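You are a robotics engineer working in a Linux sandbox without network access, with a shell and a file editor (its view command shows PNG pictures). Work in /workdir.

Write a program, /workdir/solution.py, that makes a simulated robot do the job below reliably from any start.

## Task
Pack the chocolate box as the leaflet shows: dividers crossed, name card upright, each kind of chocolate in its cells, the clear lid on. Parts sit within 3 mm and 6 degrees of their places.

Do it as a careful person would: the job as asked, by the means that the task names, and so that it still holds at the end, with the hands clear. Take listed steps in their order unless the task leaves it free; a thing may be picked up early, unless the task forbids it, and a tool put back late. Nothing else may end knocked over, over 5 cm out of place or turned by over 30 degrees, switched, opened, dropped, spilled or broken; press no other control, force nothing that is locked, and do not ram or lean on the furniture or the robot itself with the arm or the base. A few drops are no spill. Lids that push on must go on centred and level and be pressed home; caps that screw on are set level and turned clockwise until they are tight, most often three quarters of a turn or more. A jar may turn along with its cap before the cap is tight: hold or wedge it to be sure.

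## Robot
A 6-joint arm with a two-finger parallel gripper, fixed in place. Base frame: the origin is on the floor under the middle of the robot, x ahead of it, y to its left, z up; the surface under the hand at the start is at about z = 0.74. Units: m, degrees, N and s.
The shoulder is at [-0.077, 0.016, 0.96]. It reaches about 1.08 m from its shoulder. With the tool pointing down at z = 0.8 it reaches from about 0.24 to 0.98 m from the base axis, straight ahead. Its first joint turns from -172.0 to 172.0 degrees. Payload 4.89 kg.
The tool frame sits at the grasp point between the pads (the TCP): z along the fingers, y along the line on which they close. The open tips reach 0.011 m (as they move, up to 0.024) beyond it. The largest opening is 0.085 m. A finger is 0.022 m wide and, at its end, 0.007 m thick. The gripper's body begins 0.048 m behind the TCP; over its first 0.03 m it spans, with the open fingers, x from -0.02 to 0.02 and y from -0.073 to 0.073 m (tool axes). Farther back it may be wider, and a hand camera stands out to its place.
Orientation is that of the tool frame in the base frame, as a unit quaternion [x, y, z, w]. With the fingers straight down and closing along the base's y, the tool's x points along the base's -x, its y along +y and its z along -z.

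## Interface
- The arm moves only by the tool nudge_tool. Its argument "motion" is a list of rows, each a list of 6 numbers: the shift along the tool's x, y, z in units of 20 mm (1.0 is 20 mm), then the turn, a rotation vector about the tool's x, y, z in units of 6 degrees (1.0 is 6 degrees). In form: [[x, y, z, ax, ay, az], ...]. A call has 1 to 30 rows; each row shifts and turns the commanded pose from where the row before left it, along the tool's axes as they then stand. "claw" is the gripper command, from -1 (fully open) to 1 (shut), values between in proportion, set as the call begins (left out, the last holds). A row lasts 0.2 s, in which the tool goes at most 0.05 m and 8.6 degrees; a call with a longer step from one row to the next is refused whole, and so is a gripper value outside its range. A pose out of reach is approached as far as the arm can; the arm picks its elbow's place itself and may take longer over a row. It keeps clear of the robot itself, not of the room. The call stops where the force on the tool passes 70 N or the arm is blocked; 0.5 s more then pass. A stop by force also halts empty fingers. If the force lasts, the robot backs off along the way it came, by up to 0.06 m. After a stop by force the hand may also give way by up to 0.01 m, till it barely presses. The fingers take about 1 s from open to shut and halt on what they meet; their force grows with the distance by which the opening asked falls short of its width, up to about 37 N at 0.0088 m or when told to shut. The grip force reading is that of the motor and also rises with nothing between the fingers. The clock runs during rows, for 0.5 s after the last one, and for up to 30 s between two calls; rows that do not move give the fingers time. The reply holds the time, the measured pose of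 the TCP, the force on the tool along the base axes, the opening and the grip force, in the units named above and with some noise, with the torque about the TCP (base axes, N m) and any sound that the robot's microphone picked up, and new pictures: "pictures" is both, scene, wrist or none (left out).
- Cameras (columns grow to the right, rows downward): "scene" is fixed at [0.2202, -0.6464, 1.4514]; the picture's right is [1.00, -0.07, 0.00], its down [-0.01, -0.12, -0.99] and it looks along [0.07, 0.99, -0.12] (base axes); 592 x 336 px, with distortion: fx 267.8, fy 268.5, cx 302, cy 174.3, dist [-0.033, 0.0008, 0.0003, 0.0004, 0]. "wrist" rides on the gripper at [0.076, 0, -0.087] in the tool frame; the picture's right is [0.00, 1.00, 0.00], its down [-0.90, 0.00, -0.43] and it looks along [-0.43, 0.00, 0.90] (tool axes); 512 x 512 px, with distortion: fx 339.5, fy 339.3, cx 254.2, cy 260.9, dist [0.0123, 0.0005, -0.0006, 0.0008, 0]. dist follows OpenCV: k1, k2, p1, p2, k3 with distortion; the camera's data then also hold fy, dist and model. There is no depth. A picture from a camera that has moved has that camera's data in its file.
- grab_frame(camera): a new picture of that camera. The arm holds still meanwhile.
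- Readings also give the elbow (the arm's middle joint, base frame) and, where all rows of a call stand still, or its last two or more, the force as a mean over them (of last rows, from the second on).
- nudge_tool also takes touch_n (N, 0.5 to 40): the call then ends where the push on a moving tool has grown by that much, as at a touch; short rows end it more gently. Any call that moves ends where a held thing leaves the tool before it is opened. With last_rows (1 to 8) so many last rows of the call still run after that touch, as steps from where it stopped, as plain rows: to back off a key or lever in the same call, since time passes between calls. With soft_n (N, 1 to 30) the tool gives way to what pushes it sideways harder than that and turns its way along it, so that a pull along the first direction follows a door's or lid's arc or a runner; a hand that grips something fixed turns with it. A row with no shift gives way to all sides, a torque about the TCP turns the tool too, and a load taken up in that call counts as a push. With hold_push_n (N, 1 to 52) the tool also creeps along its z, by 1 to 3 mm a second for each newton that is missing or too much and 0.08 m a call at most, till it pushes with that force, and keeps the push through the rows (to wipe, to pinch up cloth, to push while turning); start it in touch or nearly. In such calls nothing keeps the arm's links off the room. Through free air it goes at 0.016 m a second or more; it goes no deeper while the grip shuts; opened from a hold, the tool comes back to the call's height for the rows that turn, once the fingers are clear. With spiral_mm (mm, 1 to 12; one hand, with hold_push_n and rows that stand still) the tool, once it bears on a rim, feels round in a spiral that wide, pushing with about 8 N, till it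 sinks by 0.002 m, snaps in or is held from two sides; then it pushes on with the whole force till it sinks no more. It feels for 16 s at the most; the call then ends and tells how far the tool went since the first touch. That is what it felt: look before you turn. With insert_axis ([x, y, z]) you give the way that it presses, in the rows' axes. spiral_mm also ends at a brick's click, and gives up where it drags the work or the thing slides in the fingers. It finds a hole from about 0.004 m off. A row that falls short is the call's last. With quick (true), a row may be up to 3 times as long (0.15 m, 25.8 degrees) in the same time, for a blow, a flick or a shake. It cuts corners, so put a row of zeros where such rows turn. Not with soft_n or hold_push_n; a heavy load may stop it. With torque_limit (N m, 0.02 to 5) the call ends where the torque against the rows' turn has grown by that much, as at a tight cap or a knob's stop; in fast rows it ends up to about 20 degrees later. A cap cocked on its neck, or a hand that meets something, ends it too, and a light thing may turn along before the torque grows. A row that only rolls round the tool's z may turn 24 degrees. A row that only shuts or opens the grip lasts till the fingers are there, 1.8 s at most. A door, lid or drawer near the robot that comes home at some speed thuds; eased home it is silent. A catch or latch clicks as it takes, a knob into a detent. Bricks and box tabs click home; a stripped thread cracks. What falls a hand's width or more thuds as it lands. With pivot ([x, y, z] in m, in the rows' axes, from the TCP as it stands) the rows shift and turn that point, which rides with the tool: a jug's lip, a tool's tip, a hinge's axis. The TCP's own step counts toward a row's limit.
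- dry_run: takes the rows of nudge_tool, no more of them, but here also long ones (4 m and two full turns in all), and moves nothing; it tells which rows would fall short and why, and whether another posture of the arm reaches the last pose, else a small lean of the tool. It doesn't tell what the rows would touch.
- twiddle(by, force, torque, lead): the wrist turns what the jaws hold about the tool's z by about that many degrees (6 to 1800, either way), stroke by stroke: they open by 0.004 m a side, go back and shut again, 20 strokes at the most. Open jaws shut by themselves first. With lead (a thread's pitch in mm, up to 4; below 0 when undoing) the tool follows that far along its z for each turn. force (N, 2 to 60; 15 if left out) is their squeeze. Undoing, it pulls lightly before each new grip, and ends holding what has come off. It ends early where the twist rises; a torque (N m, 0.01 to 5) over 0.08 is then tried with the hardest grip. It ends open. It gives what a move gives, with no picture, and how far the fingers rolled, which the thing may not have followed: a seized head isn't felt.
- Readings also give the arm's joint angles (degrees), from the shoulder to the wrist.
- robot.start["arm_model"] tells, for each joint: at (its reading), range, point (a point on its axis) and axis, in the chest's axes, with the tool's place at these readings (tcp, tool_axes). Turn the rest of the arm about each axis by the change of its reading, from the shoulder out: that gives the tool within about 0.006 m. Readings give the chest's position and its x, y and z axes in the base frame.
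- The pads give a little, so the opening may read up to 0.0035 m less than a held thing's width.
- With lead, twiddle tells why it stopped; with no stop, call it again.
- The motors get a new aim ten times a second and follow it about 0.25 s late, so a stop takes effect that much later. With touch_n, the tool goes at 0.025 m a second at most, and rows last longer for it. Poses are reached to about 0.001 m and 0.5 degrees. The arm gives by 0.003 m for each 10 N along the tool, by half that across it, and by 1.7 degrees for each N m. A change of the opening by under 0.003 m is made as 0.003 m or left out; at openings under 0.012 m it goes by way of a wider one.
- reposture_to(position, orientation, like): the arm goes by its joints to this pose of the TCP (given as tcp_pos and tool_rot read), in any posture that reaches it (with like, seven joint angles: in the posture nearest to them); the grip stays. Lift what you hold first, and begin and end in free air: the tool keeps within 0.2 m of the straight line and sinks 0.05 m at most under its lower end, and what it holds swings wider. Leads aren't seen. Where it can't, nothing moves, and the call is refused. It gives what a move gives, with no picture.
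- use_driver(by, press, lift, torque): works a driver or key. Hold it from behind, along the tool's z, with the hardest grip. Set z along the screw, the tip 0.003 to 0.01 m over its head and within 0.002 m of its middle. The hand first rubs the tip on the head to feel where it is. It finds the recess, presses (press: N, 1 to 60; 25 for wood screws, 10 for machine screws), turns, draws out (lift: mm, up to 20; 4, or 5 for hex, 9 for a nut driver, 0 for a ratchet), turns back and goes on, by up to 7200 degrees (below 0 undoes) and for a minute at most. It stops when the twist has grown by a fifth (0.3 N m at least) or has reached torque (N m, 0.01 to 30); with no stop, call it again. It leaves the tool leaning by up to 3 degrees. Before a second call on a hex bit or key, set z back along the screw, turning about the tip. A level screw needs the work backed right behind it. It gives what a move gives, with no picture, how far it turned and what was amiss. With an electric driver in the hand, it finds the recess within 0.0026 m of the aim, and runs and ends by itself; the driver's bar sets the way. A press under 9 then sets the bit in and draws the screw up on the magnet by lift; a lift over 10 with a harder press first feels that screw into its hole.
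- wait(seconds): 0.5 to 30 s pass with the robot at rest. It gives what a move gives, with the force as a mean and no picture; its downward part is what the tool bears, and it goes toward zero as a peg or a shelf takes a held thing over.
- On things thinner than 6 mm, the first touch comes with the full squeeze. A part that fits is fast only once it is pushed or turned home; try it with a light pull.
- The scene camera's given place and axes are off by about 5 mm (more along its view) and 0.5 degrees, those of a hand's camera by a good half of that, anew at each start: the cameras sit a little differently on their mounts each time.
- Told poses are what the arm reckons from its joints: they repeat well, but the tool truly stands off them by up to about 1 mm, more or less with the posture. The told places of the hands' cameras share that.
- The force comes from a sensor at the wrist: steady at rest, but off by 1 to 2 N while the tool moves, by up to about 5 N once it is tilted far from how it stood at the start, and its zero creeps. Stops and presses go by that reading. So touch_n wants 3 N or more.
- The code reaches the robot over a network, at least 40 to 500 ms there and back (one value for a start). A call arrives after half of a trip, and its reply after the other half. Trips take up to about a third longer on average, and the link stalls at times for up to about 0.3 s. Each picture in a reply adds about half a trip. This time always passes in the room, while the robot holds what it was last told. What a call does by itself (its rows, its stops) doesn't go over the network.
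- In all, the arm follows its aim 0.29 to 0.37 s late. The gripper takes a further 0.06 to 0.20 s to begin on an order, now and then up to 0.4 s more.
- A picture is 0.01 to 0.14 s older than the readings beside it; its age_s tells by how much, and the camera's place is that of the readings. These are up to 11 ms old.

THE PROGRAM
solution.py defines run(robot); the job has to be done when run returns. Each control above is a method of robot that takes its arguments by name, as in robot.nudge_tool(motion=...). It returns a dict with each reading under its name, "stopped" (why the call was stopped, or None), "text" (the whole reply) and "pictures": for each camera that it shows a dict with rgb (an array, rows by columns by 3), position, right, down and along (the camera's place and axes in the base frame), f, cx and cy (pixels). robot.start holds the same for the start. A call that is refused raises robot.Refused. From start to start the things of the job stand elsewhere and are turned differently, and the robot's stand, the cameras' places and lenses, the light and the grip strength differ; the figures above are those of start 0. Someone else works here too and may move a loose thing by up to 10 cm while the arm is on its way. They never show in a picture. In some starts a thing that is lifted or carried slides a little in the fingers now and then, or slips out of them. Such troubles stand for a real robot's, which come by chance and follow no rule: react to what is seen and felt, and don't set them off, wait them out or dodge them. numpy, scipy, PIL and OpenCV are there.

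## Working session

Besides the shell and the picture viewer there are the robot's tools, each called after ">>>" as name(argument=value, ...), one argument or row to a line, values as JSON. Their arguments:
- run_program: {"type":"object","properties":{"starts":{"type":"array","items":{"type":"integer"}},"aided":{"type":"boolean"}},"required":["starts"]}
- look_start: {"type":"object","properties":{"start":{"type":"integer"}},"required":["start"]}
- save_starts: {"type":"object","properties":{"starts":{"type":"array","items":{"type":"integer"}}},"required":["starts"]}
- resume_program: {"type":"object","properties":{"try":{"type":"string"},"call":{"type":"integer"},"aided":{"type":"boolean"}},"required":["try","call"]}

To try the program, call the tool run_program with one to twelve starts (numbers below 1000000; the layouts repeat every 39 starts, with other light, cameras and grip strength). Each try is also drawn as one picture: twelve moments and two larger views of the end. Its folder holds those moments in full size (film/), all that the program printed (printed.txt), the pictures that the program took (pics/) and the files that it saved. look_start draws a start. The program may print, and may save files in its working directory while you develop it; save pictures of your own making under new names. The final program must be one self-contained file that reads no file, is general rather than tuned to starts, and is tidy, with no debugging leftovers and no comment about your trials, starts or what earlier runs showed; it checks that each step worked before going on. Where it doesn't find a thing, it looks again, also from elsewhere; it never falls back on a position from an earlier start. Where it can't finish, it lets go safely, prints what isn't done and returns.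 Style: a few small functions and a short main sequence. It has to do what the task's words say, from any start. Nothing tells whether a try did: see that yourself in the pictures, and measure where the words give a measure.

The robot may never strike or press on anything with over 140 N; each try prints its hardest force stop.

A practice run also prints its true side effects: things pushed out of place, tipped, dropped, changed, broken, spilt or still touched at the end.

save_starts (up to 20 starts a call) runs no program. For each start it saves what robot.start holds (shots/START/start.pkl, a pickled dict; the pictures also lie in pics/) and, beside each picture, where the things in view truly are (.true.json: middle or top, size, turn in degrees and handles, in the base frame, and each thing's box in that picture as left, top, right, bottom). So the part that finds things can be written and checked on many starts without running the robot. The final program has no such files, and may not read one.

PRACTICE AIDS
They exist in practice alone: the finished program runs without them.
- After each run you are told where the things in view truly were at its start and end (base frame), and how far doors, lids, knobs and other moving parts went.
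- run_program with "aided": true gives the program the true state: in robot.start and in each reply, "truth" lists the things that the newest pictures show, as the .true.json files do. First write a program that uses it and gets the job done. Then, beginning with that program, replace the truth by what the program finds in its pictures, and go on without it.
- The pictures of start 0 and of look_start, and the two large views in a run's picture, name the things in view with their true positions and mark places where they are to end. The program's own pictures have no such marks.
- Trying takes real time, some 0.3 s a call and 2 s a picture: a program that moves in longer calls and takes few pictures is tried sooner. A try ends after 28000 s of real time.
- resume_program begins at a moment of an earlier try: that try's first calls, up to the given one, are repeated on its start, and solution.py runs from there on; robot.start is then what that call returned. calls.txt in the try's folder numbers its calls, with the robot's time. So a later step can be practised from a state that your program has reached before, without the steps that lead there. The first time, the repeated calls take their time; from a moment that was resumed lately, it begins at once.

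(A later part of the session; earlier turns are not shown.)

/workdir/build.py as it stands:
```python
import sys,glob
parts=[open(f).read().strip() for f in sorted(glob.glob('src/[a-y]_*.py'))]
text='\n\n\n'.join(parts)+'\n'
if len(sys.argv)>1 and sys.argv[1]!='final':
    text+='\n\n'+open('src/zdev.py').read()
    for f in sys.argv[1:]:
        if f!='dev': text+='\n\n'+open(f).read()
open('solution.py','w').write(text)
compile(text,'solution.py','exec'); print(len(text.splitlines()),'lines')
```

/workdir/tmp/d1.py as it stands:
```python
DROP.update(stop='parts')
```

```bash
cd /workdir && cat src/d_sweets.py src/e_scene.py
```

```text
# ---------------------------------------------------------------- chocolates: seeing them

SLAB = 0.01
MIDDLE = pose((0, 0, 0.0105))


class Kind:
    """A kind of chocolate: its frame is at the middle of its base, and its sides are `straight` so far up.

    Its `colours` tell it from the table, along its outline, and from the box. `trim` is the colour and
    radius of its decoration, `top` the colour and shape by which it is checked in a cell.
    """

    def __init__(self, name, colours, body, straight, trim, top):
        self.name, self.shape, self.trim, self.top = f"{name} chocolate", [body], trim, top
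        self.colour, self.edge, self.boxed = colours
        self.square = len(body) < 20
        self.size, self.straight = 2 * body[:, 0].max(), straight * MM

    def spun(self, frame):
        """The poses in which it fills the same space."""
        return [frame @ level(0, 0, 0, turn * DEG) for turn in range(0, 360, 90 if self.square else 15)]


DARK = Kind("dark", (black, sombre, sooty), turned((13.3, 0), (13.4, 19.3), (12.2, 20.7)), 19.5,
            (berry, 7), (berry, turned((7, 21), (6.5, 24), (3, 27))))
MILK = Kind("milk", (brown, brown, tawny), block((12.4, 12.4, 0), (12.5, 12.5, 19.8), (11, 11, 21)), 19.5,
            (gold, 5), (gold, turned((5, 22), (4.3, 24.5))))
PINK = Kind("pink", (rosy, rosy, rosy), turned((13.4, 0), (13.6, 15), (8.5, 24.2)), 15,
            None, (rosy, turned((13.6, 14), (13.6, 15), (8.5, 24.2))))
WHITE = Kind("white", (cream, cream, pale), turned((13.4, 0), (13.5, 20), (12.8, 20.7)), 19.5,
             (berry, 8.7), (pale, turned((13.5, 15), (13.5, 20), (12.8, 20.7))))
KINDS = (DARK, MILK, PINK, WHITE)
PATTERN = [[DARK, WHITE, MILK, PINK], [MILK, DARK, DARK, MILK], [PINK, MILK, WHITE, DARK]]


class Cell:
    """A chocolate's place in the box; the rows are counted from the back."""

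    def __init__(self, row, column):
        self.kind, self.filled = PATTERN[row][column], False
        self.place = level(-0.06 + 0.04 * column, 0.036 - 0.04 * row, FLOOR)


class Spot:
    """Where a loose chocolate seems to be, and how clearly it shows."""

    def __init__(self, kind, place, score):
        self.kind, self.place, self.score = kind, place, score


def covers(thing, place, half_sides):
    return thing.pose is not None and (np.abs(put(inv(thing.pose), place)[:2]) < np.array(half_sides) * MM).all()


def spot_chocolates(views, middle, span):
    """Small patches of a chocolate's colour on a plain ground, the clearest first."""
    middle = np.r_[middle[:2], TABLE + 0.017]
    chart = Chart(views, plain, middle, span, 0.002)
    large = cv2.dilate(cv2.erode(1 - cv2.blur(chart.share, (5, 5)), disc(10)), disc(14))
    ground = ramp(chart.around(0.02, 0.032), 0.25, 0.55) * (1 - large)
    peaks, spots = [], []
    for kind in KINDS:
        chart = Chart(views, kind.colour, middle, span, 0.002)
        share = chart.around(0, 0.012)
        score = (share - 1.5 * chart.around(0.021, 0.028)) * ground
        for at in map(tuple, np.argwhere((score > 0.2) & (score == cv2.dilate(score, disc(9))))):
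            peaks.append((score[at] + share[at], Spot(kind, chart.points[at], score[at])))
    for _, spot in sorted(peaks, key=lambda each: -each[0]):
        if all(norm(spot.place - other.place) > 0.02 for other in spots):
            spots.append(spot)
    return spots


def trim_score(views, kind, frame):
    """From -1 to 1: whether the decoration shows wherever this pose turns the top to a camera."""
    if kind.trim is None:
        return 0.0
    colour, radius = kind.trim
    points, scores = put(frame, turned(*[(radius * part, 21.5) for part in (0.27, 0.6, 0.92)])), []
    for view in views:
        sight = view.camera[:3, 3] - points[0]
        share = np.percentile(colour(*tones(view.sample(view.pixels(points)[None]))), 85)
        scores.append(ramp(frame[:3, 2] @ sight / norm(sight), 0.05, 0.3) * (2 * share - 1))
    return np.mean(scores)


def lowest(kind, frame):
    return put(frame, kind.shape[0])[:, 2].min()


def fit_chocolate(views, kind, guess, tipping=0.0, reaches=(14, 8, 4, 3)):
    """A chocolate's pose near a guess, and how well it fits; `tipping` is how far its tilt may stray."""
    def place(numbers, _=None):
        return guess @ MIDDLE @ pose(numbers[:3], numbers[3:]) @ inv(MIDDLE)

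    spread = [0.008] * 3 + [tipping + 1e-6] * 2 + [0.3 if kind.square else 1e-6]
    numbers, match = fit(views, kind.shape, kind.edge, place, spread, reaches)
    frame = place(numbers)
    afloat = np.abs(lowest(kind, frame) - TABLE - np.array([0, SLAB])).min()
    return frame, match + 0.2 * trim_score(views, kind, frame) - 0.3 * ramp(afloat, 0.002, 0.006)


def lie_of(views, kind, place):
    """How the chocolate at about this place stands or lies, and how well that fits."""
    def guesses(tilt, turns):
        return [level(*place[:2], TABLE + 0.017, turn * DEG) @ pose(turn=(0, tilt * DEG, 0)) @ inv(MIDDLE) for turn in turns]

    upright = best_of(fit_chocolate(views, kind, each) for each in guesses(0, (0, 30, 60) if kind.square else (0,)))
    if upright[1] > 0.95:
        return upright
    tipped = guesses(25, range(0, 360, 60)) + guesses(100, range(0, 360, 30)) + guesses(180, (0, 45))
    frame, match = best_of(fit_chocolate(views, kind, each, 0.3) for each in tipped)
    if tilt_of(frame) < 14 * DEG or match < upright[1] + 0.05:
        return upright
    if not kind.square:
        frame = frame @ level(0, 0, 0, np.arctan2(frame[2, 1], frame[2, 0]))
    return frame, match
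# ---------------------------------------------------------------- what is on the table

class Scene:
    def __init__(self, start):
        self.parts = make_parts()
        self.cells = [Cell(row, column) for row in range(3) for column in range(4)]
        self.box = Thing("box", BOX, maroon, crimson, 0.015)
        self.rack = Thing("rack", RACK, warm, warm, 0.016)
        self.lid = Thing("lid", LID, crimson, crimson, 0.04)
        self.loose, self.visited, self.tried, self.on_table = [], [], [], [start]
        self.surveys, self.table, self.front = 0, None, None
        self.note_taken()

    def note_taken(self):
        """Bring the looks of the rack and the box up to date when a part has moved over."""
        left, card = [part for part in self.parts if not part.trail], self.parts[-1]
        self.rack.shape = RACK + [put(each.slot, each.shape[0]) for each in left if not each.is_card]
        self.rack.screens = [put(card.slot, CARD_SCREEN)] * bool(left)
        self.box.screens = [put(card.place, CARD_SCREEN)] * (not left)

    def survey(self, hand):
        """Look over the whole table for the rack, the lid, the chocolates and free room."""
        hand.grip(0.085)
        views = survey(hand, self.box.pose[:3, 3], self.surveys)
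        self.surveys += 1
        if self.front is None:
            self.find_front(hand, views)
        self.table = Chart(views, bare, self.box.pose[:3, 3], 0.5, 0.005)
        self.note(views, self.box.pose[:3, 3], 0.62, 0.62)
        self.on_table += [spot.place for spot in self.loose if spot.score > 0.7]

    def find_front(self, hand, views):
        """Find the rack and the lid; the lid lies square to the table, on the line behind which the leaflets stand."""
        for thing in (self.lid, self.rack):
            frame, match = thing.search(views)
            thing.pose = frame if match > 0.3 else None
            seek(hand, thing)
            self.on_table += list(put(thing.pose, block((45, 70, 0))))
        self.lid.first, lid = self.lid.pose, self.lid.pose[:3, 3]
        back = sum((lid - other)[:2] / norm((lid - other)[:2]) for other in (AXIS, self.box.pose[:3, 3]))
        self.front = inv(max((self.lid.pose @ level(0, 0, 0, turn * np.pi / 2) for turn in range(4)),
                             key=lambda frame: frame[:2, 1] @ back))

    def note(self, views, middle, span, well_seen):
        """Bring the list of loose chocolates up to date from pictures of a place."""
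        taken = ((self.box, (92, 76)), (self.rack, (50, 102)), (self.lid, (92, 76)))
        self.loose = [spot for spot in self.loose if norm((spot.place - middle)[:2]) > well_seen]
        for spot in spot_chocolates(views, middle, span):
            spot.score *= ramp(put(self.front, spot.place)[1], 0.08, 0.02)
            known = any(norm(spot.place - other.place) < 0.02 for other in self.loose)
            hidden = any(covers(thing, spot.place, size) for thing, size in taken)
            if spot.score > 0.15 and norm((spot.place - AXIS)[:2]) < 1.15 and not known and not hidden:
                self.loose.append(spot)

    def likeliest(self, kind):
        """The most promising spot of a kind and its promise, which falls with each visit to it."""
        promises = [(spot, spot.score * 0.7 ** self.visits(spot.place)) for spot in self.loose if spot.kind is kind]
        return best_of(promises + [(None, 0)])

    def visits(self, place):
        return sum(norm(place - other) < 0.025 for other in self.visited)

    def repeats(self, tool):
        """How often much the same grip has been tried."""
        return sum(norm((tool - other)[:3, 3]) < 0.008 and abs(tool[:3, 1] @ other[:3, 1]) > 0.93
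                   and tool[:3, 2] @ other[:3, 2] > 0.98 for other in self.tried)

    def standing(self):
        """The parts that are known to stand in the rack or in the box, with their poses."""
        return ([(part, self.rack.pose @ part.slot) for part in self.parts if not part.trail]
                + [(part, self.box.pose @ part.place) for part in self.parts if part.fitted])

    def solids(self, place):
        """What the hand may meet on its way to a place: (pose, half length, half width, rounding, height) in mm."""
        box, lid = self.box.pose, self.lid.pose
        solids = [(self.rack.pose, 45, 97, 0, 14), (lid, 88, 72, 0, 37), (lid, 34, 11, 0, 54), (box, 88, 72, 0, 5)]
        solids += [(box @ level(x * MM, y * MM, 0), length, width, 0, 22.7) for side in (-1, 1)
                   for x, y, length, width in ((80 * side, 0, 4, 68), (0, 66 * side, 84, 2))]
        solids += [(frame, part.length / 2 / MM, 1.5, 0, part.height / MM) for part, frame in self.standing()]
        small = [(box @ cell.place, *((12.5, 12.5, 0) if cell.kind.square else (0, 0, 13.5)), 25)
                 for cell in self.cells if cell.filled]
        small += [(level(*spot.place[:2], TABLE), 0, 0, 18, 37) for spot in self.loose if spot.score > 0.3]
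        solids += [solid for solid in small if norm((solid[0][:3, 3] - place)[:2]) > 0.018]
        above_cells = self.parts[-1].fitted and covers(self.box, place, (84, 68))
        return [solid for solid in solids if not above_cells or solid[0][2, 3] + solid[-1] * MM > TABLE + 0.023]

    def clearance(self, points, place):
        """How far each point is from the things round a place."""
        gaps = []
        for frame, length, width, rounding, height in self.solids(place):
            local = put(inv(frame), points) / MM
            beyond = np.abs(local[..., :2]) - (length, width)
            aside = norm(np.maximum(beyond, 0), axis=-1) + np.minimum(beyond.max(-1), 0) - rounding
            gaps.append(np.maximum(aside, local[..., 2] - height))
        return np.min(gaps, 0) * MM

    def overhang(self, points, place):
        """How far each point reaches behind the work, where the leaflets stand."""
        local = put(self.front, points)
        return np.maximum(local[..., 1] - 0.25 * local[..., 2] - max(put(self.front, place)[1] + 0.035, -0.03), 0)

    def easiest(self, frames, hold, width, load=None):
        """Of the tool's poses that have a held thing at one of these frames: the one with most room, and its merit."""
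        tools = [frame @ inv(hold) for frame in frames]
        tools = [tool for tool in tools if tool[2, 2] < -np.cos(48.5 * DEG) and abs(tool[2, 1]) < 0.55 and reachable(tool)]
        if not tools:
            return None, -np.inf
        place = put(frames[0], MIDDLE[:3, 3])
        shape = hand_points(width) if load is None else np.vstack([hand_points(width), put(hold, load)])
        points = np.array([put(tool, shape) for tool in tools])
        room = (np.minimum(self.clearance(points, place).min(1), 0.006 if load is None else 0.03)
                - 0.3 * self.overhang(points, place).max(1) - np.maximum(TABLE - points[..., 2].min(1), 0))
        merits = [gap / MM - 0.5 * roll_of(tool) - 10 * abs(tool[2, 1]) - 2 * self.repeats(tool) for tool, gap in zip(tools, room)]
        return best_of(zip(tools, merits))

    def free_place(self, near):
        """A bare patch of table amid the things on it, well within reach."""
        share = self.table.around(0, 0.05) + self.table.around(0.05, 0.11)
        places = self.table.points.reshape(-1, 3)
        amid = Delaunay(np.array(self.on_table)[:, :2]).find_simplex(places[:, :2]) >= 0
        merit = (share.ravel() + 12 * np.minimum(self.clearance(places - (0, 0, 1), AXIS), 0.09)
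                 - 3 * np.maximum(np.abs(norm((places - AXIS)[:, :2], axis=1) - 0.56) - 0.1, 0)
                 - 0.2 * norm(places - near, axis=1) - 5 * np.maximum(put(self.front, places)[:, 1] + 0.2, 0))
        return places[amid][merit[amid].argmax()]

    def clear_patch(self, hand, near):
        """A free place, chosen again after a look at it."""
        place = self.free_place(near)
        self.note([hand.look_at(place, 0.33)], place, 0.18, 0.1)
        return self.free_place(place)
```

```bash
cd /workdir && cat src/f_pack.py src/g_lid.py
```

```text
# ---------------------------------------------------------------- chocolates: moving them

def inspect(hand, scene, spot):
    """Look at a chocolate from two sides; returns its pose."""
    hand.grip(0.085)
    place, kind = spot.place, spot.kind
    scene.visited.append(place)
    for distance in (0.33, 0.15) if spot.score < 0.6 else (0.15,):
        views = [hand.look_at(place, distance, bearing(place) + turn * DEG, 30 * DEG) for turn in (30, -30)]
        scene.note(views, place, 0.16, 0.05)
        near = [each.place for each in scene.loose if each.kind is kind and norm(each.place - place) < 0.02]
        if not near:
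            raise Trouble(f"no {kind.name} is where one seemed to be")
        place = near[0]
    frame, match = lie_of(views, kind, place)
    if match < 0.45:
        raise Trouble(f"it is unclear how the {kind.name} lies")
    return frame


def plan_direct(scene, cell, frame):
    """The best grip that takes an upright chocolate straight to its cell: (tool, hold), merit."""
    kind, options = cell.kind, []
    for lean in np.array([0, -8, 8, -16, 16, -24, 24]) * DEG:
        hold = holding(kind.straight - 0.007, 0, lean)
        tool, merit = scene.easiest(kind.spun(frame), hold, kind.size + 0.007)
        ease = scene.easiest(kind.spun(raised(scene.box.pose @ cell.place, 0.005)), hold, kind.size + 0.004)[1]
        options.append(((tool, hold), merit + min(ease, 1) - 12 * abs(lean)))
    return best_of(options)


def plan_regrip(scene, kind, frame, place):
    """The best grip for setting a chocolate down at a place, upright if that can be: (tool, hold, last tool), merit."""
    options = []
    for lean in np.arange(-180, 180, 8) * DEG:
        hold = holding(kind.straight / 2, 0, lean)
        tool, merit = scene.easiest(kind.spun(frame), hold, kind.size + 0.007)
        for tilt, cost in ((0, 0), (12, 1), (-12, 1), (24, 2.5), (-24, 2.5), (90, 9), (-90, 9)) if tool is not None else ():
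            lying = pose(turn=(0, tilt * DEG, 0))
            ends = [level(*place[:2], TABLE - lowest(kind, lying), turn * DEG) @ lying for turn in range(0, 360, 30)]
            end, ease = scene.easiest(ends, hold, kind.size + 0.007)
            if end is not None:
                options.append(((tool, hold, end), merit + ease - cost + 3 * abs(tool[2, 2]) + 3 * abs(end[2, 2])))
    if not options:
        raise Trouble(f"the {kind.name} is out of reach")
    return best_of(options)


def pick_chocolate(hand, scene, kind, frame, tool, hold):
    """Take a chocolate, after a last look from just above it; returns its pose in the tool's frame."""
    scene.tried.append(tool)
    hand.grip(kind.size + 0.007)
    hand.travel(within_reach(raised(tool, 0.035)))
    shift, match = fit([hand.look()], kind.shape, kind.edge, lambda n, _: pose((*n, 0)) @ frame, (0.003, 0.003), (8, 4, 3))
    if match < 0.35 or norm(shift) > 0.005:
        raise Trouble(f"the {kind.name} has moved")
    tool = pose((*shift, 0)) @ tool
    hand.move(raised(tool, 0.022), step=0.006)
    if hand.lower(tool) > 0.006:
        raise Trouble(f"the fingers met something beside the {kind.name}")
    if hand.state["stopped"]:
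        hand.rise(0.001)
    hand.take(kind.name, kind.size - 0.005, kind.size + 0.005)
    hold = pose((inv(hand.pose) @ tool)[:3, 3] * (1, 0, 1)) @ hold
    scene.loose = [each for each in scene.loose if norm((each.place - put(frame, MIDDLE[:3, 3]))[:2]) > 0.018]
    hand.rise(0.03)
    return hold


def move_aside(hand, scene, kind, frame):
    """Set a chocolate down on a free patch of table, upright if one grip can do that; returns its spot."""
    place = scene.clear_patch(hand, frame[:3, 3])
    (tool, hold, end), _ = plan_regrip(scene, kind, frame, place)
    hand.set_down(end @ hold @ inv(pick_chocolate(hand, scene, kind, frame, tool, hold)))
    scene.loose.append(Spot(kind, np.r_[place[:2], TABLE + 0.017], 1))
    return scene.loose[-1]


def fetch(hand, scene, cell):
    """Take a chocolate for a cell, upright; returns its pose in the tool's frame."""
    kind = cell.kind
    if scene.likeliest(kind)[1] < 0.62:
        scene.survey(hand)
    spot = scene.likeliest(kind)[0]
    if spot is None:
        raise Trouble(f"no {kind.name} is to be seen")
    for _ in range(4):
        frame = inspect(hand, scene, spot)
        grip, merit = plan_direct(scene, cell, frame) if tilt_of(frame) < DEG else (None, -np.inf)
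        if merit > -4:
            return pick_chocolate(hand, scene, kind, frame, *grip)
        spot = move_aside(hand, scene, kind, frame)
    raise Trouble(f"the {kind.name} will not stand upright")


def set_in_cell(hand, scene, cell, hold):
    """Lower a held chocolate until the fingertips are just above the dividers, and open them a little."""
    box, kind = scene.box, cell.kind
    end = scene.easiest(kind.spun(raised(box.pose @ cell.place, 0.005)), hold, kind.size + 0.004)[0]
    if end is None:
        raise Trouble("the box is out of reach")
    way = inv(box.pose) @ raised(end, TABLE + 0.0237 - put(end, hand_points(kind.size))[:, 2].min())
    hover(hand, box, raised(way, 0.035))
    hand.move(raised(box.pose @ way, 0.025), step=0.01)
    if hand.lower(box.pose @ way) > 0.005:
        raise Trouble(f"the {kind.name} does not go into its cell")
    hand.let_go(0.005)
    cell.filled = True


def in_cell(view, box, cell):
    """Whether a picture shows the right chocolate upright in the middle of a cell."""
    colour, top = cell.kind.top
    shift, match = fit([view], [top], colour, lambda n, _: box.pose @ cell.place @ level(*n, 0), (0.006, 0.006), (8, 4, 3))
    dbg('CELL', cell.kind.name, r3(cell.place[:2, 3]), r3(shift), round(match, 2))
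    return match > 0.55 and norm(shift) < 0.0024


def find_stray(view, scene):
    """The kind and the place of a chocolate that lies in the box but not in a filled cell, or None."""
    finds = []
    for kind in KINDS:
        chart = Chart([view], kind.boxed, raised(scene.box.pose, 0.024)[:3, 3], 0.11, 0.001)
        local = put(inv(scene.box.pose), chart.points)[..., :2]
        chart.share *= (np.abs(local - (0, -0.009)) < (0.084, 0.059)).all(-1)
        for cell in [each for each in scene.cells if each.filled]:
            chart.share *= norm(local - cell.place[:2, 3], axis=-1) > (0.018 if cell.kind is kind else 0.014)
        _, most, _, at = cv2.minMaxLoc(chart.around(0, 0.012))
        finds.append(((kind, chart.points[at[::-1]]), most))
    stray, share = best_of(finds)
    dbg('STRAY', stray[0].name, round(share, 2), r3(put(inv(scene.box.pose), stray[1])))
    return stray if share > 0.35 else None


def middle_of(views, colour, place):
    """The point near a place round which the pictures together show most of a colour."""
    peaks = []
    for height in np.arange(0.016, 0.048, 0.002):
        charts = [Chart([view], colour, np.r_[place[:2], TABLE + height], 0.045, 0.0015) for view in views]
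        near = ramp(norm((charts[0].points - place)[..., :2], axis=-1), 0.03, 0.014)
        _, most, _, at = cv2.minMaxLoc(near * sum(chart.around(0, radius) for chart in charts for radius in (0.012, 0.016)))
        peaks.append((charts[0].points[at[::-1]], most))
    return best_of(peaks)[0]


def lift_out(hand, scene, kind, place):
    """Take a stray chocolate by what shows of it above the dividers, and set it on the table."""
    patch = scene.clear_patch(hand, place)
    views = [hand.look_at(place, 0.17, bearing(place) + turn * DEG, 20 * DEG) for turn in (-90, 0, 90)]
    middle = middle_of(views, kind.boxed, place)
    frames = [level(*middle, turn * DEG) for turn in range(0, 360, 15)]
    tool, _ = scene.easiest(frames, holding(max(-0.006, TABLE + 0.022 - middle[2]), 0, 0), 0.037)
    if tool is None:
        raise Trouble("the box is out of reach")
    scene.tried.append(tool)
    hand.grip(0.037)
    hand.travel(raised(tool, 0.03))
    hand.lower(tool, step=0.002)
    hand.take(kind.name, 0.012, 0.036)
    hand.rise(0.03)
    hand.set_down(pose((*(patch - tool[:3, 3])[:2], 0)) @ raised(tool, TABLE + 0.015 - middle[2]), 0.012)
    scene.loose.append(Spot(kind, np.r_[patch[:2], TABLE + 0.017], 0.7))


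def review(hand, scene):
    """Check every filled cell, with a second and a third look if need be; returns a picture of the box."""
    box = scene.box
    hand.grip(0.085)
    view = seek(hand, box)
    for cell in [each for each in scene.cells if each.filled and not in_cell(view, box, each)]:
        place = put(box.pose @ cell.place, (0, 0, 0.02))
        cell.filled = any(in_cell(hand.look_at(place, 0.2, bearing(place) + turn * DEG, 8 * DEG), box, cell) for turn in (0, 60))
    return view


def pack_chocolates(hand, scene):
    """Fill the cells from the back to the front, taking out whatever lies amiss."""
    for _ in range(2 * len(scene.cells)):
        stray = find_stray(review(hand, scene), scene)
        empty = [cell for cell in scene.cells if not cell.filled]
        if stray:
            lift_out(hand, scene, *stray)
        elif empty:
            set_in_cell(hand, scene, empty[0], fetch(hand, scene, empty[0]))
        else:
            return
    raise Trouble("the chocolates do not stay in their cells")
# ---------------------------------------------------------------- the lid

LID_HOMES = [level(0, 0, 0.005, turn) for turn in (0, np.pi)]


def plan_lid(scene):
    """The best grip on the lid's bow, by its knot or by its ends: (hold, width)."""
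    options = []
    for turn, width in ((0, 0.016), (np.pi, 0.016), (np.pi / 2, 0.068), (-np.pi / 2, 0.068)):
        for lean in np.arange(-32, 33, 8) * DEG:
            hold = holding(0.039 + 0.011 * abs(np.sin(lean)), turn, lean, width)
            tool = raised(scene.lid.pose @ inv(hold), 0.03)
            end = min((raised(scene.box.pose @ home @ inv(hold), 0.03) for home in LID_HOMES), key=roll_of)
            overhang = scene.overhang(put(tool, hand_points(width)), scene.lid.pose[:3, 3]).max()
            if reachable(tool) and reachable(end):
                options.append(((hold, width), -12 * abs(lean) - 40 * overhang - 20 * width - 0.5 * max(map(roll_of, (tool, end)))))
    if not options:
        raise Trouble("the lid is out of reach")
    return best_of(options)[0]


def take_lid(hand, scene):
    """Lift the lid by its bow; returns its pose in the tool's frame."""
    lid = scene.lid
    hold, width = plan_lid(scene)
    hand.grip(width + 0.012)
    for height in (0.06, 0.025):
        hand.travel(within_reach(raised(lid.pose @ inv(hold), height)))
        lid.pose, match = lid.fit([hand.look()], lid.pose, 0.002, (10, 5, 3))
        if match < 0.5:
            raise Trouble("the lid has moved")
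    if hand.lower(lid.pose @ inv(hold), 5) > 0.005:
        raise Trouble("the fingers met something at the lid")
    hand.take("lid's bow", width - 0.005, width + 0.005)
    lid.trail, hold = hand.trail, inv(hand.pose) @ lid.pose
    hand.rise(0.05)
    view = hand.look()
    return inv(view.tool) @ lid.fit([view], view.tool @ hold, 0.002, (10, 5, 3))[0]


def put_lid_on(hand, scene, hold):
    """Lower the lid over the box, trying a little to the sides if it meets a wall, and press it home."""
    box = scene.box
    home = min((box.pose @ each for each in LID_HOMES), key=lambda each: roll_of(each @ inv(hold)))
    hand.travel(within_reach(raised(home @ inv(hold), 0.045)))
    seen, match = box.fit([hand.look()], box.pose, 0.0007, (6, 3, 3))
    if match < 0.45 or norm((seen - box.pose)[:3, 3]) > 0.005:
        raise Trouble("the box has moved")
    for x, y in ((0, 0), (1.5, 0), (-1.5, 0), (0, 1.5), (0, -1.5)):
        tool = home @ level(x * MM, y * MM, 0) @ inv(hold)
        hand.move(raised(tool, 0.034), step=0.005)
        if hand.lower(raised(tool, -0.003), 6, 0.002) < 0.009:
            hand.press(20)
            return hand.let_go(0.012)
        hand.move(raised(tool, 0.034), step=0.005)
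    raise Trouble("the lid does not go down")


def lid_is_on(hand, scene):
    """Whether the ribbon lies level and square over the box, at the height of a lid that is home."""
    hand.grip(0.085)
    home = scene.box.pose @ LID_HOMES[0]
    place = raised(home, 0.04)[:3, 3]
    views = [hand.look_at(place, 0.2, bearing(place) + turn * DEG, 32 * DEG) for turn in (-70, 0, 70)]
    frame, match = fit_free(views, LID, scarlet, home)
    misses = put(inv(home) @ frame, LID[0]) - LID[0]
    dbg('LIDON', round(match, 2), r3(misses[:4]), tilt_of(frame) / DEG)
    return match > 0.55 and np.abs(misses[:, 2]).max() < 0.002 and np.abs(misses[:, :2]).max() < 0.005


def recover_lid(hand, scene):
    """Find the lid after a failed try; if it lies on the box or against it, put it back where it was at first."""
    lid = scene.lid
    guesses = [raised(tipped(roll), height) for height in (0, 0.025) for roll in (0, -12, 12)]
    lid.pose, _ = find_fallen(hand, scene, lid, (scarlet, scarlet, 0.05), [LID], guesses)
    if lid.pose[2, 3] > TABLE + 0.003:
        hold = take_lid(hand, scene)
        ends = [raised(lid.first, 0) @ turn @ inv(hold) for turn in (np.eye(4), level(0, 0, 0, np.pi))]
        hand.set_down(min(ends, key=roll_of), 0.008)
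        lid.pose = lid.first
    lid.pose, lid.trail = level(*lid.pose[:2, 3], TABLE, yaw_of(lid.pose)), []


def close_box(hand, scene):
    if scene.lid.trail:
        recover_lid(hand, scene)
    pack_chocolates(hand, scene)
    seek(hand, scene.lid)
    put_lid_on(hand, scene, take_lid(hand, scene))
    if not lid_is_on(hand, scene):
        raise Trouble("the lid is not on")
```

```bash
cd /workdir && cat src/h_fallen.py src/y_main.py; cat tmp/drop.py; cat src/zdev.py; cat sh.sh
```

```text
# ---------------------------------------------------------------- what has slipped out of the fingers

def tipped(angle):
    return pose(turn=(angle * DEG, 0, 0))


def masked(view, scene):
    """The picture with the standing parts hidden, so that they are not mistaken for a fallen one."""
    view.hidden |= view.covered([put(frame, part.shape[0]) for part, frame in scene.standing()], np.eye(4), 4)
    return view


def sightings(hand, scene, thing, colour, footprints, height):
    """Level poses near a thing's trail in which its colour fills one of these footprints, the clearest first."""
    ends = np.linspace(thing.trail[0], thing.trail[-1], 9) * (1, 1, 0) + (0, 0, TABLE + height)
    turn = (0, 40, -40)[len(scene.visited) % 3] * DEG
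    views = [masked(hand.look_at(place, 0.34, bearing(place) + side * 0.4 + turn), scene) for side, place in zip((-1, 0, 1), ends[::4])]
    charts = [Chart([view], colour, ends[4], 0.2 + norm(ends[0] - ends[4]), 0.002) for view in views]
    points = charts[0].points
    weight = ramp(norm(points[..., None, :] - ends, axis=-1).min(-1), 0.2, 0.08) * ramp(put(scene.front, points)[..., 1], 0.1, 0.05)
    for _ in range(4):
        frame, _ = best_of(chart.best(shape, np.arange(0, 180, 4) * DEG, weight) for chart in charts for shape in footprints)
        yield frame
        weight = weight * (norm(put(inv(frame), points)[..., :2] * (0.3, 1), axis=-1) > 0.02)


def find_fallen(hand, scene, thing, colour, footprints, guesses):
    """The pose of a thing that may lie any way, and the pictures that show it; `guesses` are relative to a sighting."""
    hand.grip(0.085)
    scene.visited.append(thing.trail[-1])
    for sighting in sightings(hand, scene, thing, colour[0], footprints, colour[2]):
        place = raised(sighting, colour[2])[:3, 3]
        views = [masked(hand.look_at(place, 0.21, bearing(place) + turn * DEG, slant * DEG), scene)
                 for turn, slant in ((-70, 30), (0, 36), (0, 8), (70, 30))]
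        frame, match = best_of(fit_free(views, thing.shape, colour[1], sighting @ guess) for guess in guesses)
        if match > 0.55:
            return frame, views
    raise Trouble(f"the {thing.name} is not to be seen")


def fit_free(views, shape, colour, guess):
    """A thing's pose near a guess, turning about the middle of its corners, and how well it fits."""
    middle = pose(np.vstack(shape).mean(0))

    def place(numbers, _=None):
        return guess @ middle @ pose(numbers[:3], numbers[3:]) @ inv(middle)

    numbers, match = fit(views, shape, colour, place, (0.015, 0.01, 0.01, 0.3, 0.1, 0.1), (24, 14, 8, 4, 3))
    seen = np.mean([view.shows(view.pixels(put(place(numbers), np.vstack(shape) * along))) for view in views
                    for along in np.linspace((0, 1, 1), (1, 1, 1), 6)])
    sunk = TABLE - put(place(numbers), np.vstack(shape))[:, 2].min()
    return place(numbers), match * ramp(seen, 0.1, 0.5) - 0.3 * ramp(sunk, 0.002, 0.006)


def mark_score(views, part, frame):
    """How well the pictures show a part's notches or berries where this pose has them."""
    points = put(frame, part.marks[:, None] + np.linspace(-2, 2, 9)[:, None] * (MM, 0, 0))
    total = 0
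    for view in views:
        sight = put(inv(frame), view.camera[:3, 3])
        facing = -sight[1] / norm(sight)
        shown = tones(view.sample(view.pixels(points)))
        marked = berry(*shown).mean(1) if part.is_card else 1 - gold(*shown).min(1)
        weight = ramp(facing if part.is_card else abs(facing), 0.15, 0.7) * view.shows(view.pixels(points[:, 4]))
        total += np.mean(weight * (marked - 0.3))
    return total


def find_part(hand, scene, part):
    """How a part stands or lies that is no longer in its slot."""
    footprints = [part.shape, [put(tipped(90) @ inv(part.middle), part.shape[0])]]
    guesses = [pose((0, 0, height)) @ tipped(roll) @ inv(part.middle) for height in (0.006, 0.022) for roll in range(0, 180, 30)]
    frame, views = find_fallen(hand, scene, part, (part.colour, part.edge, 0.012), footprints, guesses)
    ways = [frame @ part.middle @ level(0, 0, 0, turn) @ tipped(roll) @ inv(part.middle) for turn in (0, np.pi) for roll in (0, 180)]
    dbg('MARKS', [(round(mark_score(views, part, way), 2), round(way[2, 2], 2)) for way in ways])
    return max(ways, key=lambda way: mark_score(views, part, way) + 0.1 * way[2, 2])


def grips_on(part):
    """Grips by a part's faces or edges: the fingertips' frame with z toward the tool, opening, skews and cost."""
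    end = part.length / 2
    for x in [0] + [side * off for side in (-1, 1) for off in (0.015, 0.03, end - 0.02, end - 0.004)]:
        for side in (0, 180):
            start, cost = pose((x, 0, part.height / 2)) @ tipped(side), 10 * abs(x) + 2 * bool(x)
            yield start @ pose((0, 0, part.height / 2 - 0.007)), 0.019, (0, -15, 15, -30, 30), cost
            for depth, slack in product((0.001, 0.005), (0.005, 0.011)):
                grip = start @ tipped(90) @ pose((0, 0, -depth))
                yield grip, part.height + slack, (0, -12, 12), cost + 6 - 600 * depth - 150 * slack


def plan_rescue(scene, part, frame):
    """The best grip on a part as it lies: tool, hold and opening."""
    options = []
    for grip, opening, skews, cost in grips_on(part):
        for skew, turn, lean in product(skews, (0, np.pi), (0, -14)):
            hold = holding(0.011 * abs(np.sin(lean * DEG)), turn, lean * DEG, opening) @ inv(grip)
            tool, merit = scene.easiest([frame @ grip @ tipped(skew) @ inv(grip)], hold, opening)
            options.append(((tool, hold, opening), merit - cost - (abs(skew) + abs(lean)) / 7))
    grip, _ = best_of(options)
    if grip[0] is None:
        raise Trouble(f"the {part.name} is out of reach")
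    return grip


def topple(hand, part, hold, place):
    """Turn a grip by the edges into one by the faces; returns the new hold.

    With the tool pointing a little upward and the fingers eased, the part falls flat onto the lower finger.
    """
    side = -np.sign(hold[1, 2])
    way = bearing(place)
    upright = tool_pose(put(level(*AXIS[:2], TABLE, way), (0.5, 0, 0.25)), way - side * np.pi / 2)
    hand.travel(upright)
    hand.swivel(upright @ tipped(112 * side))
    hand.grip(hand.width + 0.006)
    hand.grip(0)
    hand.swivel(upright)
    if hand.width < 0.001:
        raise Slip("it slipped out of the fingers")
    hand.held = hand.width
    return pose((0, 0, finger_reach(0.003) - 0.002)) @ tipped(90 * side) @ pose(turn=rotation_between(np.eye(4), hold))


def set_up(hand, scene, part, frame):
    """Take a part as it lies and set it on a free patch: on its lower edge if that can be, else flat."""
    patch = scene.clear_patch(hand, frame[:3, 3])
    tool, hold, opening = plan_rescue(scene, part, frame)
    scene.tried.append(tool)
    hand.grip(opening)
    hand.travel(within_reach(tool @ pose((0, 0, -0.03))))
    if hand.lower(tool @ pose((0, 0, 0.002)), step=0.002) > 0.008:
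        raise Trouble(f"the fingers met something at the {part.name}")
    if hand.state["stopped"]:
        hand.rise(0.0005)
    hand.take(part.name, 0.001, part.height + 0.004)
    part.trail = hand.trail
    hand.rise(0.03)
    if hand.width > part.height - 0.003 and abs(hold[0, 3]) < 0.006:
        hold = topple(hand, part, hold, patch)
    edge = np.linspace(-0.5, 0.5, 12)[:, None] * (part.length, 0, 0) + (0, 0, part.height / 2)
    ends = []
    for roll, cost in ((0, 0), (-150, 40), (-90, 40), (90, 40), (-15, 50), (15, 50), (180, 60), (165, 60)):
        lying = raised(tipped(roll), -put(tipped(roll), part.shape[0])[:, 2].min())
        frames = [level(*patch[:2], TABLE, bearing(patch) + turn * DEG) @ lying for turn in range(-140, -39, 10)]
        end, merit = scene.easiest(frames + [each @ level(0, 0, 0, np.pi) for each in frames if roll], hold, 0.02, edge)
        ends.append((end, merit - cost))
    if best_of(ends)[0] is None:
        raise Trouble(f"the {part.name} cannot be set down")
    hand.set_down(best_of(ends)[0], 0.012)
    part.trail = [patch]


def recover(hand, scene, part):
    """Find a part that has left its slot and set it on its lower edge if it has fallen; returns its pose."""
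    for _ in range(4):
        frame = find_part(hand, scene, part)
        tool, hold, _ = plan_rescue(scene, part, frame)
        if tilt_of(frame) < 9 * DEG and abs(frame[2, 0]) < 0.02 and abs(hold[0, 3]) < 0.006:
            return level(*put(frame, (0, 0, 0.008)) - (0, 0, 0.008), yaw_of(frame))
        set_up(hand, scene, part, frame)
    raise Trouble(f"the {part.name} will not stand")
# ---------------------------------------------------------------- the job

def free_hand(hand):
    """Put back what the fingers still hold, and rise clear."""
    try:
        if hand.held:
            hand.rise(0.03)
            hand.travel(within_reach(raised(hand.origin, 0.03)))
            hand.lower(hand.origin)
            hand.let_go()
    except Trouble:
        pass
    hand.move(within_reach(raised(hand.aim, max(CARRY - hand.aim[2, 3], 0))), step=0.01)


def persist(hand, tries, step, *things):
    """Do a step, taking it up afresh when it goes wrong."""
    for _ in range(tries):
        try:
            return step(hand, *things)
        except (Trouble, hand.robot.Refused) as trouble:
            print(f"Trying again: {trouble}")
            free_hand(hand)
    raise Trouble("too many tries failed")


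def run(robot):
    hand = Hand(robot)
    scene = Scene(hand.pose[:3, 3])
    steps = [("finding the box", 5, calibrate, scene.box), ("finding the parts", 5, scene.survey)]
    steps += [(part.name, 8, fit_part, scene, part) for part in scene.parts]
    steps += [("chocolates", 30, pack_chocolates, scene), ("lid", 8, close_box, scene)]
    try:
        while steps:
            persist(hand, *steps[0][1:])
            steps.pop(0)
        print("The box is packed.")
    except Trouble:
        print("Not done:", ", ".join(step[0] for step in steps))
import random, inspect as _insp
DROP = dict(part=0, sweet=0, lid=0, stop=None, late=False)
_rng = random.Random()
_take, _send = Hand.take, Hand.send
def _take2(self, name, least, most):
    _take(self, name, least, most)
    if not hasattr(self, 'seeded'): _rng.seed(round(self.robot.start['tcp_pos'][0] * 1e4) + DROP.get('seed', 0) + int(self.robot.start['pictures']['wrist']['f'] * 100)); self.seeded = True; self.drops = {}
    by = sys._getframe(1).f_code.co_name; what = 'sweet' if 'choc' in name else 'lid' if 'lid' in name else 'part'
    self.fuse = None
    first = by in ('take_part', 'pick_chocolate', 'take_lid') and not {f.function for f in _insp.stack(0)} & {'move_aside', 'recover_lid'}
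    if first and not getattr(self, 'dropped_last', False) and _rng.random() < DROP[what]:
        self.fuse = _rng.uniform(*DROP.get('span', (0.1, 1.0))); self.dropped_last = True
    elif first: self.dropped_last = False
def _send2(self, poses, **o):
    if getattr(self, 'fuse', None) is not None and self.held and len(poses) > 2 and norm((poses[-1] - poses[0])[:2, 3]) > 0.03:
        k = max(1, int(self.fuse * (len(poses) - 1))); self.fuse = None
        _send(self, poses[:k + 1]); w = self.width
        if DROP.get('tip') and self.width < .006:
            a = _rng.uniform(-1, 1) * DROP['tip'] / 6 / 5; self.state = self.robot.nudge_tool(motion=[[0, 0, 0, a, 0, 0]] * 5); self.aim = self.pose
        dbg('DROP at', P(self.aim))
        self.robot.nudge_tool(motion=[STILL] * 3, claw=float(1 - (w + .012) / .0425)); self.state = self.robot.nudge_tool(motion=[STILL] * 5, claw=1.0)
        if k + 3 < len(poses) and not DROP.get('tip'): _send(self, poses[k:k + 3])
        return None
    return _send(self, poses, **o)
Hand.take, Hand.send = _take2, _send2
def TEST(robot):
    if DROP['stop'] == 'parts':
        global pack_chocolates, close_box
        pack_chocolates = close_box = lambda *a: None
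    _run(robot)
import pickle, sys, time
_meta = []
def r3(x, k=1000, n=1): return np.round(np.array(x) * k, n).tolist()
def P(f): return f"{r3(f[:3,3])} yaw {yaw_of(f)/DEG:.2f} tilt {np.degrees(np.arccos(np.clip(f[2,2],-1,1))):.1f}"
_log = open('dev.txt', 'w')
def dbg(*a): print(*a, file=_log, flush=True)
_calls = [0]
class _Robot:
    def __init__(s, r): s.r = r; s.start = r.start; s.Refused = r.Refused
    def __getattr__(s, n):
        def f(**k):
            out = getattr(s.r, n)(**k); _calls[0] += 1
            if out.get('stopped') or 'touch_n' in k or 'claw' in k or 'hold_push_n' in k or 'sound' in out.get('text',''):
                dbg(f"   #{_calls[0]} {n} { {a:(round(b,3) if isinstance(b,float) else b) for a,b in k.items() if a!='motion'} } tcp {out.get('tcp_pos')} F {out.get('contact_force')} w {out.get('width')} g {out.get('grasp_force')} STOP {out.get('stopped')}", [l for l in out['text'].splitlines() if 'sound' in l])
            return out
        return f
_look = Hand.look
def _look2(self):
    v = _look(self); v.n = _calls[0]
    pic = {k: x for k, x in self.state['pictures']['wrist'].items() if k != 'rgb'}
    _meta.append(dict(n=v.n, pic=pic, mount=self.mount, tool=v.tool, width=v.width, by=sys._getframe(1).f_code.co_name, truth=self.state.get('truth')))
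    pickle.dump(_meta, open('meta.pkl', 'wb'))
    dbg(f"  look #{v.n} by {_meta[-1]['by']} t={self.state['time_s']}")
    return v
Hand.look = _look2
def _trace(name, owner=None):
    f = getattr(owner, name) if owner else globals()[name]
    def show(x):
        if isinstance(x, np.ndarray): return P(x) if x.shape == (4, 4) else str(r3(x, 1, 4))[:150] if x.ndim < 2 else '#'
        if isinstance(x, (tuple, list)): return '(' + ', '.join(show(y) for y in x[:14]) + ')'
        if isinstance(x, (float, np.floating)): return f'{x:.4f}'
        if hasattr(x, 'name'): return x.name + (' ' + P(x.pose) if getattr(x, 'pose', None) is not None else '')
        return str(x)[:60] if isinstance(x, (str, int, bool, np.bool_, type(None))) else '.'
    def g(*a, **k):
        t = time.process_time()
        try: out = f(*a, **k)
        except Trouble as e: dbg(f' {name} TROUBLE {e}'); raise
        dbg(f' {name}{show(a)} -> {show(out)} [{time.process_time()-t:.1f}s]'); return out
    if owner: setattr(owner, name, g)
    else: globals()[name] = g
_run = run
def run(robot):
    for n in 'calibrate front_score seek fit_slot fit_hold insert take_part in_place inspect lie_of plan_direct plan_regrip pick_chocolate set_in_cell find_part find_fallen plan_rescue topple set_up recover recover_lid put_lid_on review lift_out middle_of press_home lid_is_on plan_lid take_lid close_box free_hand fit_part move_aside'.split():
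        if n in globals(): _trace(n)
    _trace('lower', Hand); _trace('track', Thing); _trace('fit', Thing)
    (globals().get('TEST') or _run)(_Robot(robot))
#!/bin/bash
# sh.sh RUN pattern nth before after width
f=$(ls -d runs/*$1)/dev.txt
grep -v "^ fit(\|^ seek\|^ track\|claw': -1.0\|free_hand\|^CELL.* 0\.[7-9][0-9]*$\|^CELL.* 1.0$" $f | sed 's/nudge_tool//; s/np.float64//g; s/; the commanded.*//; s/the force on the tool changed by as much as was asked/TOUCH/; s/ STOP None \[\]//; s/ \[[0-9.]*s\]$//' | awk '/look #/{l=l" "$2; next}{if(l)print "look"l; l=""; print}' > tmp/sh.txt
n=$(grep -n -- "$2" tmp/sh.txt | sed -n ${3:-1}p | cut -d: -f1)
a=$((n-${4:-5})); [ $a -lt 1 ] && a=1; sed -n $a,$((n+${5:-10}))p tmp/sh.txt | cut -c1-${6:-190}
```

```bash
cd /workdir && echo "DROP.update(part=.5, tip=30, span=(.05,.7), stop='parts')" > tmp/d1.py; python build.py tmp/drop.py tmp/d1.py
```

```text
1665 lines
```

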